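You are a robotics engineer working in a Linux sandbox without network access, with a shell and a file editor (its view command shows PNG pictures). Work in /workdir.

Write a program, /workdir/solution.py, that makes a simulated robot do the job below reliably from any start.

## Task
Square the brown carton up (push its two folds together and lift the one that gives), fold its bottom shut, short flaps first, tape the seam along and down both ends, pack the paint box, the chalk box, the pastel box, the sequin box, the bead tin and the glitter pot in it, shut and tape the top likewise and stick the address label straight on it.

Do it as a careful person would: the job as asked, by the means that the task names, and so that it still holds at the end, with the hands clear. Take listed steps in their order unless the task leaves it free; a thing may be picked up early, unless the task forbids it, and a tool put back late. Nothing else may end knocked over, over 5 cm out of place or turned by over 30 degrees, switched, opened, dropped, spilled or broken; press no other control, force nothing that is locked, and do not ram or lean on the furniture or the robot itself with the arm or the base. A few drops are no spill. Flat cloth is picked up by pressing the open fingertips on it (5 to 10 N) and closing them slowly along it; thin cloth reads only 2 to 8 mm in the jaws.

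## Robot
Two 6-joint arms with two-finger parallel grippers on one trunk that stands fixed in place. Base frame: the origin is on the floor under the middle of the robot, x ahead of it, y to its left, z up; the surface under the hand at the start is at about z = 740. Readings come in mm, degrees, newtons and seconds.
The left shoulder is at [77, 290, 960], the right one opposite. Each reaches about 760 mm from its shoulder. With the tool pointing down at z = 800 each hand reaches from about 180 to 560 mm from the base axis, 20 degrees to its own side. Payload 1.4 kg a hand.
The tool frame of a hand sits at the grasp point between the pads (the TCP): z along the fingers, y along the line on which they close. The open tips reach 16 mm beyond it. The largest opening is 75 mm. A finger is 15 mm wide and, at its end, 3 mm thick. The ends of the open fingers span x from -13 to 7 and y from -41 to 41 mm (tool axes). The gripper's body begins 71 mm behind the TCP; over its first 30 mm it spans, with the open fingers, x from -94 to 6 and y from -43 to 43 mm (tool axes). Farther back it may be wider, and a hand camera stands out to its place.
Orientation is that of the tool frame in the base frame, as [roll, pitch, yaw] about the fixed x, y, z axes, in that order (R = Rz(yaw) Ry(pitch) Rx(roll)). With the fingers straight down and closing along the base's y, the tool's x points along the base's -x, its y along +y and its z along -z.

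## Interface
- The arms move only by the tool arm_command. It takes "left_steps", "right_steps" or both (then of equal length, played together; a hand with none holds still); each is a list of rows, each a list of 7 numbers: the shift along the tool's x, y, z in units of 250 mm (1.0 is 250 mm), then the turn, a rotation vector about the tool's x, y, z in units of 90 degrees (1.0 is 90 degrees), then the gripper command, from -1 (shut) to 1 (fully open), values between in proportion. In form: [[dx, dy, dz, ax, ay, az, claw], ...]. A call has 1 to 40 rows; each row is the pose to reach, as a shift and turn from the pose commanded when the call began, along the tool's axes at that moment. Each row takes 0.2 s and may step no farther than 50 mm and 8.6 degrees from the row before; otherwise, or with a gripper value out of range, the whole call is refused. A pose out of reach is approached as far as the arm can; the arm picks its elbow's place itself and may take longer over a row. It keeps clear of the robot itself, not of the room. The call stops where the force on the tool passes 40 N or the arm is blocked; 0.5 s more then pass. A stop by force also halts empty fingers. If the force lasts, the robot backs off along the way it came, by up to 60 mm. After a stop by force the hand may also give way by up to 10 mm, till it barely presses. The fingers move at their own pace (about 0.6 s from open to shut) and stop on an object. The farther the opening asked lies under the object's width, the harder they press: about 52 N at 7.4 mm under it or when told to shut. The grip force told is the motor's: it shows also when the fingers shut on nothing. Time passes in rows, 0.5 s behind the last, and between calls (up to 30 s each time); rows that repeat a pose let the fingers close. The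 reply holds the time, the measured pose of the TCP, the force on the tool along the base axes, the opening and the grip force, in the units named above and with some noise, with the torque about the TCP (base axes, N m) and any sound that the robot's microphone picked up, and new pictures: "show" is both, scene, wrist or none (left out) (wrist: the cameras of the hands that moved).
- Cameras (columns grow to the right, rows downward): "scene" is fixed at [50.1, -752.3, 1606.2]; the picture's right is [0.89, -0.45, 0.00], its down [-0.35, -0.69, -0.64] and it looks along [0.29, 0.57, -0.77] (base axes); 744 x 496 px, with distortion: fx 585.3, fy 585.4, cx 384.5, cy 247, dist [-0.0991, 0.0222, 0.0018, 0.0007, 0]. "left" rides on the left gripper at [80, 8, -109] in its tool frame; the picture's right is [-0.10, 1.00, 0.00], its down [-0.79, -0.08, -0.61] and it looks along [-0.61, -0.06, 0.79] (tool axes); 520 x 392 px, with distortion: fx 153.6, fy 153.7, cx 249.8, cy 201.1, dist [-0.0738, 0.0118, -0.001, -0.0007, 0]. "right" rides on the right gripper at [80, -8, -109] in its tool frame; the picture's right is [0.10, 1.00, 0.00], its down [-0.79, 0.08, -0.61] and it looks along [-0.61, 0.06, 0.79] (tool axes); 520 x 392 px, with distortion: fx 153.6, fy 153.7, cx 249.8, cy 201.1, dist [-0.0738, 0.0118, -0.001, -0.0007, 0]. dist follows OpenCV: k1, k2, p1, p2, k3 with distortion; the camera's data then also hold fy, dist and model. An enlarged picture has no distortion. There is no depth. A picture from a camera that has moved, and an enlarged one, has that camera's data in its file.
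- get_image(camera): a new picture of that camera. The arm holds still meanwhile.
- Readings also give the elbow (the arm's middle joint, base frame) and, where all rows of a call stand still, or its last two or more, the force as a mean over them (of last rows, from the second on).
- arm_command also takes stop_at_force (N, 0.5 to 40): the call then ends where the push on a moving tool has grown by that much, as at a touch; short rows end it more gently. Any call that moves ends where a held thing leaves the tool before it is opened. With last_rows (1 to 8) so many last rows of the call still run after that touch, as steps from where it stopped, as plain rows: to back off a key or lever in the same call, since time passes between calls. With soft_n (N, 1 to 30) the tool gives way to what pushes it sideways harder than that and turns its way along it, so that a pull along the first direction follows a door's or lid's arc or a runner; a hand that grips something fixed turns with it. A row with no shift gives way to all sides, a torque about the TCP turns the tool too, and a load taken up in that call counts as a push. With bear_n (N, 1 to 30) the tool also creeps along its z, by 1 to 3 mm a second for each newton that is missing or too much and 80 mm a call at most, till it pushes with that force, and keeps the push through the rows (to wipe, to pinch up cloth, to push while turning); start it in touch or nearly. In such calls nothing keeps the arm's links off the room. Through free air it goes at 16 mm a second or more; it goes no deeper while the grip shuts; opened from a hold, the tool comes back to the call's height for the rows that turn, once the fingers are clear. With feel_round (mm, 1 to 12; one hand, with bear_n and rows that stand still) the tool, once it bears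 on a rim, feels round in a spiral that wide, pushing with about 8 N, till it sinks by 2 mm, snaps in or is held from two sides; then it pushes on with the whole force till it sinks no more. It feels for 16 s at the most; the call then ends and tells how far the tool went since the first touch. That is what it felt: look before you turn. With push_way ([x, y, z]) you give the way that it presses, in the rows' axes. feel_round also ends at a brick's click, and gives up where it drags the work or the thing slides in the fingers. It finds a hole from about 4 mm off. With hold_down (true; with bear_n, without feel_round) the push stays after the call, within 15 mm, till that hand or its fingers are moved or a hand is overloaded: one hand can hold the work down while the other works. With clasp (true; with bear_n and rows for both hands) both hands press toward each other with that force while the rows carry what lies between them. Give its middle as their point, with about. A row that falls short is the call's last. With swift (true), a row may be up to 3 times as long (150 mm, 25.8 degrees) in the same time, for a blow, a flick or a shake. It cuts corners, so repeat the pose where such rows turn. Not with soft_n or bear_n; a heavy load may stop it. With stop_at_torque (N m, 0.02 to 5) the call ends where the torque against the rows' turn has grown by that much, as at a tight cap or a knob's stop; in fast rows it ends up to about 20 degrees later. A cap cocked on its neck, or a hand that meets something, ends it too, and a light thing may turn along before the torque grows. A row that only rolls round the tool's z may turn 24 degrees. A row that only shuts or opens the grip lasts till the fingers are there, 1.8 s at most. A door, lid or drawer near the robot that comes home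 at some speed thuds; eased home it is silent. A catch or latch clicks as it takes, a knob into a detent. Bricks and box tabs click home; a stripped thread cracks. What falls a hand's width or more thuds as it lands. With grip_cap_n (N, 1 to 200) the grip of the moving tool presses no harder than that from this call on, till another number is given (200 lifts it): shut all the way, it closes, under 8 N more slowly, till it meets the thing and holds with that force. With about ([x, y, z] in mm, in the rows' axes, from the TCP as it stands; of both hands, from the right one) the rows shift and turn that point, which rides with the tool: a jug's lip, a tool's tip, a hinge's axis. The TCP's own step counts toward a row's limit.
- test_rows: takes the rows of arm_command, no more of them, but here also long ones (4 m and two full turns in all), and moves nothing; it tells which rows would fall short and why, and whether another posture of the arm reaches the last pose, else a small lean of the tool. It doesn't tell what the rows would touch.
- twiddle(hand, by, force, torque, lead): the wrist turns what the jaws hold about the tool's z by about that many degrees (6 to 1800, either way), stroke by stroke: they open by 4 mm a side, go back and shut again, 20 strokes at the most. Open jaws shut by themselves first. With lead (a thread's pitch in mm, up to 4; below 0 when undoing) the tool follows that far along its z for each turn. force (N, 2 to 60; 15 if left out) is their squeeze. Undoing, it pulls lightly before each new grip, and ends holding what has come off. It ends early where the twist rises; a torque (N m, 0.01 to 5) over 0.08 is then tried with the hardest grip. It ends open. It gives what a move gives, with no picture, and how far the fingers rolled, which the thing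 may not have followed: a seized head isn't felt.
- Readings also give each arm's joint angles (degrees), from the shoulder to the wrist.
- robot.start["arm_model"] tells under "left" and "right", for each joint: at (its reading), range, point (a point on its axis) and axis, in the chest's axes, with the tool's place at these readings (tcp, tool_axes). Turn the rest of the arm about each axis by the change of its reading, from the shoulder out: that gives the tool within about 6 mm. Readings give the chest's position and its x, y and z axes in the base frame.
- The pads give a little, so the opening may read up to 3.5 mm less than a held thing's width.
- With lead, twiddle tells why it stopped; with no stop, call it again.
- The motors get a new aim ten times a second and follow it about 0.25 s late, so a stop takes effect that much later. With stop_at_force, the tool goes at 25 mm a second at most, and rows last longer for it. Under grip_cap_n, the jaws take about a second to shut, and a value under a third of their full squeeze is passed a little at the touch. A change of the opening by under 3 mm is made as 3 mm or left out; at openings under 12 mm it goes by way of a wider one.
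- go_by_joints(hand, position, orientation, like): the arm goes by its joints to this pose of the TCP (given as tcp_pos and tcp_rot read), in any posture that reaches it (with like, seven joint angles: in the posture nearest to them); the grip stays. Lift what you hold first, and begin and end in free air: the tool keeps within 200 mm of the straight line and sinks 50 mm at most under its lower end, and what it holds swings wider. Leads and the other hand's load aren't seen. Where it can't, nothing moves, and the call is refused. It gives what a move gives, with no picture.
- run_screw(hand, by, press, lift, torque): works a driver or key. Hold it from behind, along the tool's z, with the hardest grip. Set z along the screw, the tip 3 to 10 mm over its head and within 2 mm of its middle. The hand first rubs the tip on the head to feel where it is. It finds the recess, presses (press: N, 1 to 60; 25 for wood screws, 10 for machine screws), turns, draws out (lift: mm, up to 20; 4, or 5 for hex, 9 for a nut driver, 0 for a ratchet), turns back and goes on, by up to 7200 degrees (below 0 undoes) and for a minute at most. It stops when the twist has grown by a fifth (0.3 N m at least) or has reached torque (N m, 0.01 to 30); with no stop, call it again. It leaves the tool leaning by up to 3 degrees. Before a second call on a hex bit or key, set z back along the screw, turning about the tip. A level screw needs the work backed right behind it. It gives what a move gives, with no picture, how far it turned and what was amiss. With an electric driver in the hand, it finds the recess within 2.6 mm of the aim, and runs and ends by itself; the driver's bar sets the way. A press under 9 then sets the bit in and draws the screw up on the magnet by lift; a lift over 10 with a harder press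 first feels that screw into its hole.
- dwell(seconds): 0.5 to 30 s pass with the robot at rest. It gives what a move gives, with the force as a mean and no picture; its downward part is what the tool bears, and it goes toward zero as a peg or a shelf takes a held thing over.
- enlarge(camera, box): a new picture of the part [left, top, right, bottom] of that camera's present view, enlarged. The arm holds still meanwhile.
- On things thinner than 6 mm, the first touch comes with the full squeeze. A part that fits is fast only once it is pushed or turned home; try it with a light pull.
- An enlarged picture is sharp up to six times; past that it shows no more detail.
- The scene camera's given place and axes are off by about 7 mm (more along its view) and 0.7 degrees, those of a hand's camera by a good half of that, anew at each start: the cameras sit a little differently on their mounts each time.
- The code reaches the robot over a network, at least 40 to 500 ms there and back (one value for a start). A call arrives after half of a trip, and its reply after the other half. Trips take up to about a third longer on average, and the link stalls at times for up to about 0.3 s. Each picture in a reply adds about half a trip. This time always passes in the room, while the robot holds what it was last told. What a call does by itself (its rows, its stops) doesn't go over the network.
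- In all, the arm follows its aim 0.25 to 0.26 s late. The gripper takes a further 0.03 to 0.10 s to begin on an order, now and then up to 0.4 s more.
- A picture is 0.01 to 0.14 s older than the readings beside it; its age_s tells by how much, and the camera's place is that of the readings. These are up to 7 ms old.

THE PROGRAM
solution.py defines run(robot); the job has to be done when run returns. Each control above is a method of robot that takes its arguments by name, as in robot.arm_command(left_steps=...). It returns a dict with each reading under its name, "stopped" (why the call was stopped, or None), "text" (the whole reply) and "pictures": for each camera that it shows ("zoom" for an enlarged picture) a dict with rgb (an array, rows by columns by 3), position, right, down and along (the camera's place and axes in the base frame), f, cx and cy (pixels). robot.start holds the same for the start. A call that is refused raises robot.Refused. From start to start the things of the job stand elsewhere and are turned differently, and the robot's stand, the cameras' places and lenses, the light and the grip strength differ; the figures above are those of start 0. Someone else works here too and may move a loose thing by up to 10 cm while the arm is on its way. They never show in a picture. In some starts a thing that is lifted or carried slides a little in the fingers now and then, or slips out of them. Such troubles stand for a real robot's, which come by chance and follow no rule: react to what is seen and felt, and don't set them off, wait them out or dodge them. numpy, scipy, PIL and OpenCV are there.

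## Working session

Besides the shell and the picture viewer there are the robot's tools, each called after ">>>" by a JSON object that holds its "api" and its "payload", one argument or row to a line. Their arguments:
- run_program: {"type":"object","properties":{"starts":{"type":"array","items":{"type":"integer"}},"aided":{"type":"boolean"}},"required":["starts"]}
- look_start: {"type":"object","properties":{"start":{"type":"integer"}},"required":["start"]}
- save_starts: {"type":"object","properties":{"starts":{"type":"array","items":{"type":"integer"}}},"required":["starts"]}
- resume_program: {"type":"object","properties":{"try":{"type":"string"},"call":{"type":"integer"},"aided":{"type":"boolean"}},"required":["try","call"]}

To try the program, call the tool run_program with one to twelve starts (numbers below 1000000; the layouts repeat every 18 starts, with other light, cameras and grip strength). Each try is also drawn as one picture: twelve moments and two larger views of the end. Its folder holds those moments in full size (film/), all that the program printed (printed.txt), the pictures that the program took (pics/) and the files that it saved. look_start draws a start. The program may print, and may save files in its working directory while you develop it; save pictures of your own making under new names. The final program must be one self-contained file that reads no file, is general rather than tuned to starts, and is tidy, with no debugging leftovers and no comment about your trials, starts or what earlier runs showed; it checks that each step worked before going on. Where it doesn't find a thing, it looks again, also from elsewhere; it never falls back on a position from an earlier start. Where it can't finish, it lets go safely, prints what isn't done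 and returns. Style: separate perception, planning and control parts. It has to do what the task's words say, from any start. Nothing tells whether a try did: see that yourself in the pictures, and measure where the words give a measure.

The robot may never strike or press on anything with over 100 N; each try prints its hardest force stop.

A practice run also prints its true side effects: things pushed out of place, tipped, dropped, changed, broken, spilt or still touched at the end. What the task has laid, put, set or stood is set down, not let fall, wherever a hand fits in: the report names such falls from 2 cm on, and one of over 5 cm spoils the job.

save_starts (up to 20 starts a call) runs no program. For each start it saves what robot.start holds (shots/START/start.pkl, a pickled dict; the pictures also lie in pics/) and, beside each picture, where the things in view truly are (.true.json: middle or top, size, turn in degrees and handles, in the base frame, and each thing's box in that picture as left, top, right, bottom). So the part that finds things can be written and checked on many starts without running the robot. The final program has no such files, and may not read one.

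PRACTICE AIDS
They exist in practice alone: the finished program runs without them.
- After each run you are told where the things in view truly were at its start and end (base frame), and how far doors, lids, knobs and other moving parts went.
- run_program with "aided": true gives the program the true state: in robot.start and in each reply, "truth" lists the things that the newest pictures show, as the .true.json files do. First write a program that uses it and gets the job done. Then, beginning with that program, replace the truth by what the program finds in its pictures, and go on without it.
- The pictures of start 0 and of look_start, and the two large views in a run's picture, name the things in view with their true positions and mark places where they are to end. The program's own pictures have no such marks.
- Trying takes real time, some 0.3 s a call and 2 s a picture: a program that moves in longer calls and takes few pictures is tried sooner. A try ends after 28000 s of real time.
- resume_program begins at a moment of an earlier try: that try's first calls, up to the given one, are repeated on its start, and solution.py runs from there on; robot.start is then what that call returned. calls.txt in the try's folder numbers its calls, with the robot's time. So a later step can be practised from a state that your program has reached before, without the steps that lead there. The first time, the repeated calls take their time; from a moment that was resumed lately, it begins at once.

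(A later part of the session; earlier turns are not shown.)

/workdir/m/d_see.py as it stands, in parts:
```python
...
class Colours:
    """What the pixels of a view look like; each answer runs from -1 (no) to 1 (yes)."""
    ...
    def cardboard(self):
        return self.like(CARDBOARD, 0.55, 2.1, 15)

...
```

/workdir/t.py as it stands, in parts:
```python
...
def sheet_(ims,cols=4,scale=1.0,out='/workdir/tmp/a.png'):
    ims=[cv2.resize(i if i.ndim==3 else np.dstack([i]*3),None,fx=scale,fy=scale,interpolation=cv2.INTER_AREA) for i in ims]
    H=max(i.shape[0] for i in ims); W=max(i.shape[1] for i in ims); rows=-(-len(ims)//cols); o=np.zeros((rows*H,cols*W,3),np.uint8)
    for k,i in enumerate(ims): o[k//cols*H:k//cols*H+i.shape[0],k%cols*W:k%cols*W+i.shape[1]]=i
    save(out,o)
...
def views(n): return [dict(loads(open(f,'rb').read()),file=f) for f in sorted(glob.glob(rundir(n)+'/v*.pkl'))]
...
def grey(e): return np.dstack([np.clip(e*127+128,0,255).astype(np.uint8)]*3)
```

View /workdir/tmp/a.png

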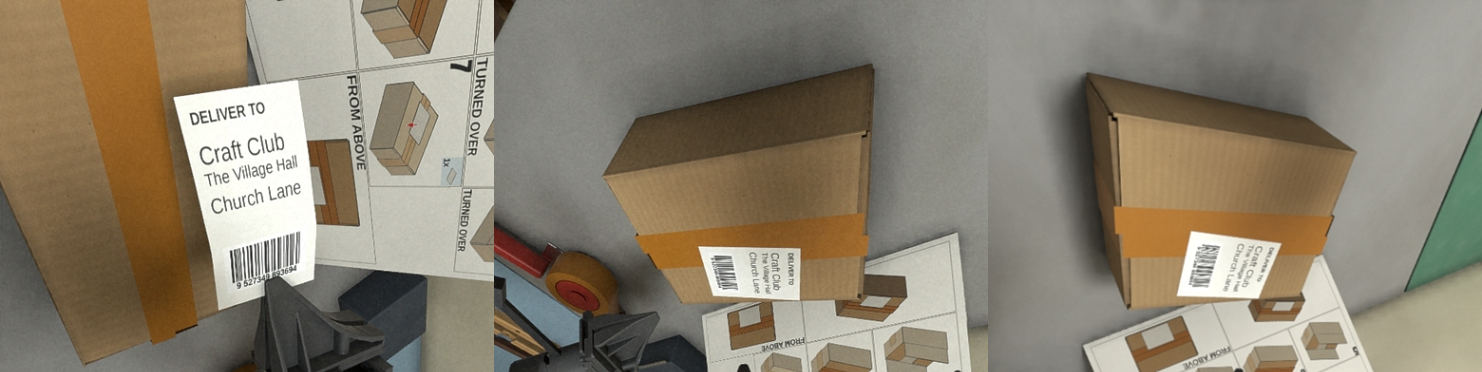

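```bash
cd /workdir && sed -n 77,304p m/d_see.py | grep -v "^$" | sed -n '1,0p'; grep -n "^def \|^class " m/d_see.py | tr '\n' ' '; sed -n '/^class Colours/,/^def find_tube/p' m/d_see.py; sed -n '/^def find_carton/,/^def find_good/p' m/d_see.py; grep -n "def label_thirds" -B8 -A14 m/c_things.py
```

```text
def fill(canvas, pixels, value):
2:def camera_pose(picture): 6:def camera_matrix(picture): 10:class Lens: 28:class View: 79:def fill(canvas, pixels, value): 83:def blurred(image, sigma): 87:class Evidence: 117:def covering(evidences, shape): 125:def likeliest(tried, merits, apart, most): 137:def brighter_than_around(view, sigma): 144:def find_sheet(view): 174:class SheetPrint: 219:def summit(three): 224:def calibrate(sightings, plane): 255:def paper_white(sightings): 270:def tint_of(rgb): 276:class Colours: 305:def lying(p, height=0.0): 309:def flat_place(frame): 316:def locate(views, terms, starts, spread, hiders=(), sweeps=(), pull=0.0): 344:def closed(image, view, millimetres): 350:def hulls(mask, view, millimetres): 359:def sweep_over(xs, ys, yaws, *rest): 367:def corners_of(boxes): 371:def cardboard_in(view): 375:def find_tube(views, guess=None, hiders=()): 387:def find_carton(views, guess, hiders=()): 401:def find_good(views, good, guess=None, reach=0.0, hiders=()): 437:def find_gun(views, guess=None, hiders=()): 463:def find_grip(view, tool, guess): 482:def label_paper(view): 492:def find_label(views, guess=None, hiders=()): 510:def find_label_over_carton(views, guess, droop): class Colours:
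    """What the pixels of a view look like; each answer runs from -1 (no) to 1 (yes)."""

    def __init__(self, view):
        rgb = blurred(view.rgb.astype(np.float32), 0.8)
        self.tint, self.light = cv2.medianBlur(tint_of(rgb), 3) - view.white.astype(np.float32), rgb.mean(-1)
        self.grey = np.clip((0.11 - norm(self.tint - np.float32((0, 0.02)))) / 0.03, -1, 1)
        greys = self.light[(self.grey > 0) & (self.light > 0.55 * np.median(self.light))]
        self.table_light = np.percentile(greys, 50) if greys.size > 500 else np.median(self.light)

    def like(self, tint, palest=0.4, deepest=3.0, degrees=14):
        x, y = np.float32(tint) / np.dot(tint, tint)
        along, across = self.tint[..., 0] * x + self.tint[..., 1] * y, np.abs(self.tint[..., 1] * x - self.tint[..., 0] * y)
        margins = [(along - palest) / 0.15, (deepest - along) / 0.15, (np.radians(degrees) * along - across) / 0.05, (self.light - 22) / 6]
        return np.clip(np.minimum.reduce(margins), -1, 1)

    def cardboard(self):
        return self.like(CARDBOARD, 0.55, 2.1, 15)

    def white(self):
        return np.minimum(np.clip((0.3 - norm(self.tint)) / 0.05, -1, 1), np.clip((self.light / self.table_light - 1.25) / 0.08, -1, 1))

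    def dark(self):
        return np.minimum(np.clip((0.12 - self.tint[..., 0]) / 0.05, -1, 1), np.clip((0.5 - self.light / self.table_light) / 0.1, -1, 1))

    def table(self):
        return np.minimum.reduce([self.grey, -self.white(), -self.dark()])


def lying(p, height=0.0):
    return level_pose(p[..., 0], p[..., 1], TABLE + height, p[..., 2])


def flat_place(frame):
    return vec(*place_of(frame)[:2], yaw_of(frame))


Found = namedtuple('Found', 'value agreement shown')  # agreement with the pictures, -1 to 1; share of the shape in them


def locate(views, terms, starts, spread, hiders=(), sweeps=(), pull=0.0):
    """The parameters that fit the views best, searched for near the likeliest of `starts`.

    Each term is a function that marks pixels of a view, and one that gives the shape which should cover them.
    `sweeps` names parameters with all the values to try for them; `pull` holds parameters near those of the first start.
    """
    starts, spread = np.atleast_2d(starts).astype(float), np.asarray(spread, float)
    images = [[marks(view) for view in views] for marks, _ in terms]
    rough, fine = ([[Evidence(view, image, hiders, scale) for view, image in zip(views, some)] for some in images] for scale in (0.25, 0.75))

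    def merit_by(evidences):
        merits = [covering(some, shape) for some, (_, shape) in zip(evidences, terms)]
        return lambda tried: sum(merit(tried) for merit in merits) - (pull * np.abs(tried - starts[0])).sum(-1)

    merit = merit_by(rough)
    best, _ = max((search(merit, start, spread, 9, 96) for start in likeliest(starts, merit(starts), 30, 3)), key=lambda f: f[1])
    for share in (0.6, 0.3) if sweeps else ():
        for index, values in sweeps:
            tried = np.tile(best, (len(values) + 1, 1))
            tried[1:, index] = values
            best = tried[np.argmax(merit(tried))]
        best, _ = search(merit, best, share * spread, 7, 96)
    best, _ = search(merit_by(fine), best, spread / 5, 8, 64)
    solids = terms[0][1](best[None])
    agreed, shown, whole = np.transpose([(e.sums(solids)[0], e.sums(solids, e.seen)[0], e.area(solids)) for e in fine[0]])
    return Found(best, float(agreed.sum() / max(shown.sum(), 1)), float(np.max(shown / np.maximum(whole, 1))))


def closed(image, view, millimetres):
    """The image with its dark gaps filled, up to about this size at a hand's distance."""
    size = int(millimetres * view.matrix[0, 0] / 300) // 2 * 2 + 3
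    return cv2.morphologyEx(image.astype(np.float32), cv2.MORPH_CLOSE, cv2.getStructuringElement(cv2.MORPH_ELLIPSE, (size, size)))


def hulls(mask, view, millimetres):
    """1 within the convex hull of each patch of the mask that is no larger than this on the table, else -1."""
    image = np.full(mask.shape, -1, np.float32)
    for contour in cv2.findContours(mask.astype(np.uint8), cv2.RETR_EXTERNAL, cv2.CHAIN_APPROX_SIMPLE)[0]:
        if np.ptp(view.on_plane(contour[:, 0], pose(TABLE * EZ)), axis=0).max() < millimetres:
            fill(image, 16 * contour, 1)
    return image


def sweep_over(xs, ys, yaws, *rest):
    return np.array(list(itertools.product(xs, ys, yaws, *rest)), float)


# ---------------------------------------------------------------------------------------------- finding the things
AROUND = range(-100, 101, 25)  # how far from its last place a thing is looked for


def corners_of(boxes):
    return [box.corners() for box in boxes]


def cardboard_in(view):
    return Colours(view).cardboard()


def find_tube(views, guess=None, hiders=()):
def find_carton(views, guess, hiders=()):
    """The standing carton and its upper flaps, near a guess. It can be out of square only while all its flaps are straight."""
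    def carton(p):
        return Carton(lying(p), guess.middle, p[..., 3:7], loose * p[..., 7])

    loose = bool(guess.middle == ON_FLAPS and guess.flaps.max() < 40)
    starts = np.r_[flat_place(guess.frame), guess.flaps, 0] + sweep_over(AROUND, AROUND, (-20, 0, 20), *[(0,)] * 5)
    sweeps = [(7, range(-40, 41, 5))] * loose + [(3 + k, range(-30, 95, 6)) for k in range(4)]
    found = locate(views, [(cardboard_in, lambda p: corners_of(carton(p).boxes()))], starts, (12, 12, 6, 5, 5, 5, 5, 8), hiders, sweeps,
                   vec(0, 0, 0, 10, 10, 10, 10, 4))
    best = carton(found.value)
    return found._replace(value=best._replace(flaps=np.where(np.abs(best.flaps) < 14, 0, best.flaps)))


def find_good(views, good, guess=None, reach=0.0, hiders=()):
125-# The label's frame is at its middle, x along its length and away from the end that stands out over the feeder.
126-LABEL_LENGTH, LABEL_WIDTH, FEEDER_HEIGHT = 114.0, 76.0, 75.0
127-
128-
129-def label_corners(frame):
130-    return apply_each(frame, vec((-1, 1, 1, -1), (-1, -1, 1, 1), 0) * (LABEL_LENGTH / 2, LABEL_WIDTH / 2, 0))
131-
132-
133:def label_thirds(frame, droops):
134-    """The corners of a label that is held by its first third, while the others droop by these angles."""
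135-    third, hinge = LABEL_LENGTH / 3, frame @ pose(-LABEL_LENGTH / 2 * EX)
136-    hinges = itertools.accumulate(np.moveaxis(droops, -1, 0), lambda last, droop: turned(last @ pose(third * EX), EY, droop), initial=hinge)
137-    return [apply_each(hinge, vec((0, 1, 1, 0), (-1, -1, 1, 1), 0) * (third, LABEL_WIDTH / 2, 0)) for hinge in hinges]
138-
139-
140-def feeder_box(label):
141-    return Box.spanning(label, (-27, -60, -FEEDER_HEIGHT), (91, 60, -1))
142-
143-
```

```bash
cd /workdir && sed -n '/^class Evidence/,/^def likeliest/p' m/d_see.py; sed -n '/^CARDBOARD/,/^class Colours/p' m/d_see.py; ./py - <<'E'
from t import *
ims=[]
for run,names in (((82,9),('v875','v877')),((82,6),('v667','v669'))):
  for v in views(run):
    if v['file'][-8:-4] in names: V=v['view']; C=Colours(V); ims+=[np.vstack([V.rgb,grey(C.cardboard())])]
sheet_(ims,4,0.7)
v=[v for v in views((82,9)) if v['file'][-8:-4]=='v877'][0]['view']; C=Colours(v)
for n,(x,y) in dict(top=(260,180),tape=(260,230),wall=(240,110),end=(122,200),endtape=(128,240)).items(): print(n,np.round(C.tint[y,x]*100),C.light[y,x].round())
E
```

```text
class Evidence:
    """A picture's say on where a thing is: above 0 in pixels that look like it, below in those that do not."""

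    def __init__(self, view, image, hiders=(), scale=0.5):
        self.view, self.scale, seen = view, scale, view.in_sight(hiders)
        self.image, self.seen = (cv2.resize(layer, None, fx=scale, fy=scale, interpolation=cv2.INTER_AREA)
                                 for layer in (image.astype(np.float32) * seen, seen))

    def area(self, solids):
        """The pixels that one shape would cover in a picture without borders."""
        pixels = [self.view.fixed_point(corners[0], 0.25) for corners in solids]
        low = np.concatenate(pixels).min(0)
        canvas = np.zeros(np.minimum((np.concatenate(pixels).max(0) - low)[::-1] // 16 + 2, 1500), np.uint8)
        for outline in pixels:
            fill(canvas, outline - low, 1)
        return 16.0 * np.count_nonzero(canvas)

    def sums(self, solids, image=None):
        """The evidence within each of a stack of shapes; a shape is a list of convex solids."""
        image = (self.image if image is None else image).ravel()
        pixels = [self.view.fixed_point(corners, self.scale) for corners in solids]
        canvas, sums = np.zeros_like(self.image), []
        for shape in zip(*pixels):
            canvas.fill(0)
            for outline in shape:
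                fill(canvas, outline, 1)
            sums.append(canvas.ravel() @ image)
        return np.array(sums) / self.scale ** 2


def covering(evidences, shape):
    """The merit of parameters: the evidence that their shape covers."""
    def merit(tried):
        solids = shape(tried)
        return sum(e.sums(solids) for e in evidences)
    return merit


def likeliest(tried, merits, apart, most):
CARDBOARD, TAPE_ROLL, RED = (0.185, -0.28), (0.38, -0.76), (0.92, -0.1)


def tint_of(rgb):
    """Red and blue against green, whatever the brightness."""
    logs = np.log(rgb + 8)
    return logs[..., ::2] - logs[..., 1:2]


class Colours:
top [ 19. -27.] 122.0
tape [ 36. -61.] 106.0
wall [ 17. -28.] 57.0
end [ 26. -30.] 67.0
endtape [ 26. -31.] 66.0
```

View /workdir/tmp/a.png

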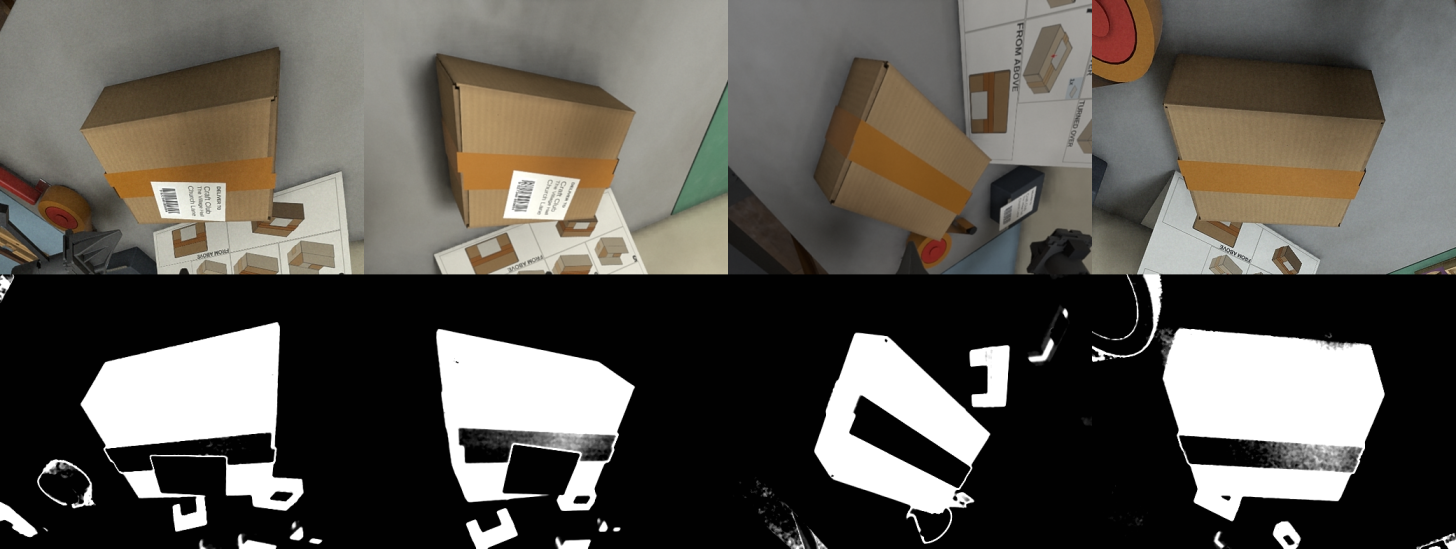

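```bash
cd /workdir && for s in 9 11; do grep -B7 -A0 "TROUBLE.*does not hold" runs/082_start$s/dev.txt | grep -v fit | sed 's/\. / /g; s/\.\]/]/g; s/  */ /g' | cut -c1-130; grep "SEE.*chalk" runs/082_start$s/dev.txt; done; sed -n '/== 9/,$p' runs/082_start13/dev.txt | grep "stage\|pick\|SEE.*carton" | cut -c1-90 | head -9; grep -h "  ! " runs/082_start*/dev.txt | sed 's/  ! [0-9]* //; s/[0-9.]\+/N/g' | cut -c1-150 | sort | uniq -c | sort -rn | head -12; grep -B3 -A1 "passed its limit" runs/082_start12/dev.txt | cut -c1-140 | head -6
```

```text
 SEE 370 good chalk box [267.1 196 9 ] err [-2.9 4 1 ]
 pick -3.6817692032168132 52 [ -1.1 -0.2 -57 ]
 mv 371 l [273 196 820] err [ 0 -1 3] 0d F [-0 -0 1] w [0 0 0] o 71.8
 last look [ 1 -2.2 0 ] 0.60 0.96 [-1.9 1.8 0 ]
 mv 373 l [274 194 750] err [ 0 -1 4] 0d F [ 0 -0 1] w [0 0 0] o 71.8
 mv 374 l [274 195 749] err [-1 -0 2] 0d F [-1 1 1] w [0 0 0] o 0.0
 TROUBLE 374 the left hand does not hold what it should 5 ['attempt:2027', '<lambda>:2020', 'pack:2414', 'take:2444', 'check_grip:
  SEE 370 good chalk box [267.1 196.    9. ] err [-2.9  4.   1. ]
  SEE 384 good chalk box [290.3 130.7   7.1] err [-2.7  5.7  1.1]
 SEE 361 good chalk box [226 238.3 13.1] err [-3 -2.7 0.1]
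 pick -4.186935961775582 52 [ -7.9 -1.8 -56.4]
 mv 362 l [229 239 818] err [-1 -1 1] 0d F [-1 -0 -0] w [0 0 0] o 72.2
 last look [-1.1 3.7 0 ] 0.61 0.97 [-4.1 1.1 1.1]
 mv 364 l [230 241 757] err [ 1 -2 10] 1d F [-1 2 12] w [0 0 0] o 71.9
 mv 365 l [233 235 757] err [ 3 -8 11] 2d F [ 1 -0 11] w [0 0 0] o 0.0
 TROUBLE 365 the left hand does not hold what it should 5 ['attempt:2027', '<lambda>:2020', 'pack:2414', 'take:2444', 'check_grip:
  SEE 361 good chalk box [226.  238.3  13.1] err [-3.  -2.7  0.1]
  SEE 375 good chalk box [203.9 199.   17.1] err [-4.1  1.   0.1]
  SEE 393 good chalk box [332.9 211.1  18.7] err [-3.1  2.1 -0.3]
  SEE 384 carton [364.3 -76.3 -28.7] [0. 0. 0. 0.] sk 0 | T90 mid [366.5 -80.  792. ] yaw 
   pick -16.684121101241622 52 [ -4.4  10.6 -55.8]
   stage -15.103927293169011 52 [ -9.7  23.4 -51.1]
  SEE 390 carton [365.1 -77.3 -28.8] [0. 0. 0. 0.] sk -0 | T90 mid [366.5 -80.  792. ] yaw
  SEE 403 carton [ 362.4 -150.   -28.9] [0. 0. 0. 0.] sk 0 | T90 mid [ 364.5 -152.5  792. 
   stage -14.0665980706322 52 [-12.9  31.1 -46. ]
  SEE 407 carton [ 363.8 -148.6  -29.1] [0. 0. 0. 0.] sk 0 | T90 bt:0 ft:1 lt:1 rb:90 rt:0
  SEE 420 carton [ 361.4 -208.7  -29.2] [0. 0. 0. 0.] sk 0 | T90 mid [ 363.5 -211.5  792. 
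   stage -14.0665980706322 52 [-12.9  31.1 -46. ]
      6 arm_command heard: snap
      1 go_by_joints heard: snap
      1 arm_command stopped in row N (left hand): the force on the tool passed its limit at N N (the readings are from after the stop); the commanded pose is 
      1 arm_command right hand out of reach, approached as far as the arm can: row N (row N: the arm would meet the other arm; short by N mm and N degrees)
  mv 381 r [ 394. -121.  806.] err [-1. -1. -4.] 0d F [ 2.  1. -1.] w [0. 0. 0.] o 0.0
  mv 382 l [463. 286. 742.] err [-1.  5.  2.] 1d F [-2.  1. 13.] w [  0.   0. -12.] o 0.0
  mv 382 r [ 398. -110.  813.] err [1. 0. 4.] 0d F [-2. -6.  2.] w [1. 4. 0.] o 0.0
  ! 383 arm_command stopped in row 4 (left hand): the force on the tool passed its limit at 40 N (the readings are from after the stop); the
  mv 383 l [463. 285. 745.] err [0. 0. 0.] 0d F [1. 1. 0.] w [0. 0. 0.] o 0.0
  mv 383 r [ 398. -107.  815.] err [0. 0. 0.] 0d F [5. 2. 1.] w [0. 0. 0.] o 0.0
```

```bash
cd /workdir && sed -n '/^def find_good/,/^def find_gun/p' m/d_see.py; sed -n '/^class Good/,/^# -----/p' m/c_things.py; grep -l "slipped\|left the tool\|thud" runs/*/dev.txt | tr '\n' ' '; grep -h "left the tool\|thud" runs/0[5-8]*/dev.txt | cut -c1-200 | head
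```

```text
def find_good(views, good, guess=None, reach=0.0, hiders=()):
    """The frame of one of the goods: anywhere on the table's left, or within reach of a guess."""
    def its_look(view):
        colours = Colours(view)
        own = colours.like(good.tint, 0.35)
        printed = np.maximum(hulls(own > 0, view, 150), closed(np.maximum(own, colours.white()), view, 5))
        return np.maximum(own, np.minimum(printed, 0.6))

    def shape(p):
        return [good.solid(lying(p))]

    def shares(evidences):
        """The mean evidence on each place, and in a ring around it."""
        discs = [[drum(lying(places), good.size[0] / 2 + more, 0, good.size[2])] for more in (0, 25)]
        marked, seen = (np.diff([sum(e.sums(disc, getattr(e, layer)) for e in evidences) for disc in discs], axis=0, prepend=0)
                        for layer in ('image', 'seen'))
        return marked / (seen + 300)

    def fit(place):
        starts = place + sweep_over((-12, 0, 12), (-12, 0, 12), (0,) if good.round else range(0, 180, 15))
        found = locate(views, [(its_look, shape)], starts, (7, 7, 10), hiders)
        solids = shape(found.value[None])
        coloured = sum(e.sums(solids)[0] for e in own) / max(sum(e.sums(solids, e.seen)[0] for e in own), 1)
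        return Found(lying(found.value), min(found.agreement, 4 * coloured), found.shown)

    places = sweep_over(range(150, 800, 15), range(-150, 600, 15), (0,))
    if guess is not None:
        places = flat_place(guess) * (1, 1, 0) + sweep_over(*[np.arange(-reach, reach + 1, 12)] * 2, (0,))
    colours = [Colours(view) for view in views]
    own, table = ([Evidence(view, np.maximum(marks(c), 0), hiders, 0.25) for view, c in zip(views, colours)]
                  for marks in (lambda c: c.like(good.tint, 0.55), Colours.table))
    merits = np.subtract(*shares(own)) * (shares(table)[1] + 0.05)
    fits = [fit(place) for place in likeliest(places, merits, 50, 2 if guess is None else 1)]
    return max(fits, key=lambda found: found.agreement * min(found.shown, 0.5))


def find_gun(views, guess=None, hiders=()):
class Good(namedtuple('Good', 'name size round tint')):
    """One of the things to be packed. Its frame is under its middle, x along its length."""

    def box(self, frame):
        return Box(raised(frame, self.size[2] / 2), vec(*self.size) / 2)

    def solid(self, frame):
        return drum(frame, self.size[1] / 2, 0, self.size[2]) if self.round else self.box(frame).corners()


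GOODS = [Good('paint box', (90, 45, 28), False, (-0.6, -0.45)), Good('chalk box', (85, 52, 22), False, (-0.5, 0.46)),
         Good('pastel box', (75, 48, 20), False, (0.56, -0.75)), Good('sequin box', (60, 45, 24), False, (0.36, 0.56)),
         Good('bead tin', (52, 52, 24), True, (0.16, -1.1)), Good('glitter pot', (42, 42, 32), True, (0.48, 0.24))]

# The gun's frame is at the roller's middle: x from the handle to the roller, y toward the roll, z along the roller.
GUN_LYING, ROLLER, TAPE_WIDTH = 29.0, 12.0, 50.0  # the frame's height when it lies; the roller's radius
ROLL, ROLL_RADIUS, HUB, HUB_RADIUS = pose((-107, 60, 0)), 53.5, pose((-107, 60, 26)), 35.0
HANDLE = ((-294, 22, -15), (-169, 43, 15))
GUN_CENTRE, GUN_WEIGHT = vec(-110, 42, -4), 3.7
GUN_BALLS = np.array([(0, 0, z, 13) for z in (-17, 0, 17)] + [(-30, 20, z, 17) for z in (-15, 12)]
                     + [(-107 + 30 * cos(a), 60 + 30 * sin(a), 0, 32) for a in range(0, 360, 45)]
                     + [(x, 32.5, 0, 18) for x in range(-280, -170, 25)], float)


def gun_grip(p):
    """The tool in the gun's frame, from its place along and across the handle, its lean to the roller and its turn."""
    p = np.asarray(p, float)
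    return pose(vec(p[..., 0], 32.5, p[..., 1]), leaning(vec(p[..., 2], 0, p[..., 3])))


def gun_boxes(frame):
    return [Box.spanning(frame, *span) for span in (HANDLE, ((-160, 22, -29), (-53, 95, 27)), ((-143, 5, -29), (-70, 112, 27)),
                                                    ((-60, -12, -29), (12, 40, 27)))]


# The label's frame is at its middle, x along its length and away from the end that stands out over the feeder.
LABEL_LENGTH, LABEL_WIDTH, FEEDER_HEIGHT = 114.0, 76.0, 75.0


def label_corners(frame):
    return apply_each(frame, vec((-1, 1, 1, -1), (-1, -1, 1, 1), 0) * (LABEL_LENGTH / 2, LABEL_WIDTH / 2, 0))


def label_thirds(frame, droops):
    """The corners of a label that is held by its first third, while the others droop by these angles."""
    third, hinge = LABEL_LENGTH / 3, frame @ pose(-LABEL_LENGTH / 2 * EX)
    hinges = itertools.accumulate(np.moveaxis(droops, -1, 0), lambda last, droop: turned(last @ pose(third * EX), EY, droop), initial=hinge)
    return [apply_each(hinge, vec((0, 1, 1, 0), (-1, -1, 1, 1), 0) * (third, LABEL_WIDTH / 2, 0)) for hinge in hinges]


def feeder_box(label):
    return Box.spanning(label, (-27, -60, -FEEDER_HEIGHT), (91, 60, -1))


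runs/063_start4/dev.txt runs/067_start2/dev.txt runs/067_start3/dev.txt runs/076_start5/dev.txt   ! 385 arm_command stopped in row 9 (left hand): the held thing left the tool; the commanded pose is now the measured one
<run_path>.Trouble: a move was stopped: stopped in row 9 (left hand): the held thing left the tool; the commanded pose is now the measured one
  ! 84 arm_command stopped in row 6 (right hand): the held thing left the tool; the commanded pose is now the measured one
  TROUBLE 84 a move was stopped: stopped in row 6 (right hand): the held thing left the tool; the commanded pose is now the measured one 4 ['attempt:1925', 'square_up:1943', 'push_over:1990', 'move:16
  ! 101 arm_command stopped in row 7 (right hand): the held thing left the tool; the commanded pose is now the measured one
  TROUBLE 101 a move was stopped: stopped in row 7 (right hand): the held thing left the tool; the commanded pose is now the measured one 4 ['attempt:1925', 'square_up:1943', 'push_over:1990', 'move:1
  ! 118 arm_command stopped in row 7 (right hand): the held thing left the tool; the commanded pose is now the measured one
  TROUBLE 118 a move was stopped: stopped in row 7 (right hand): the held thing left the tool; the commanded pose is now the measured one 4 ['attempt:1925', 'square_up:1943', 'push_over:1990', 'move:1
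  ! 233 arm_command heard: thud
  ! 256 arm_command heard: thud
```

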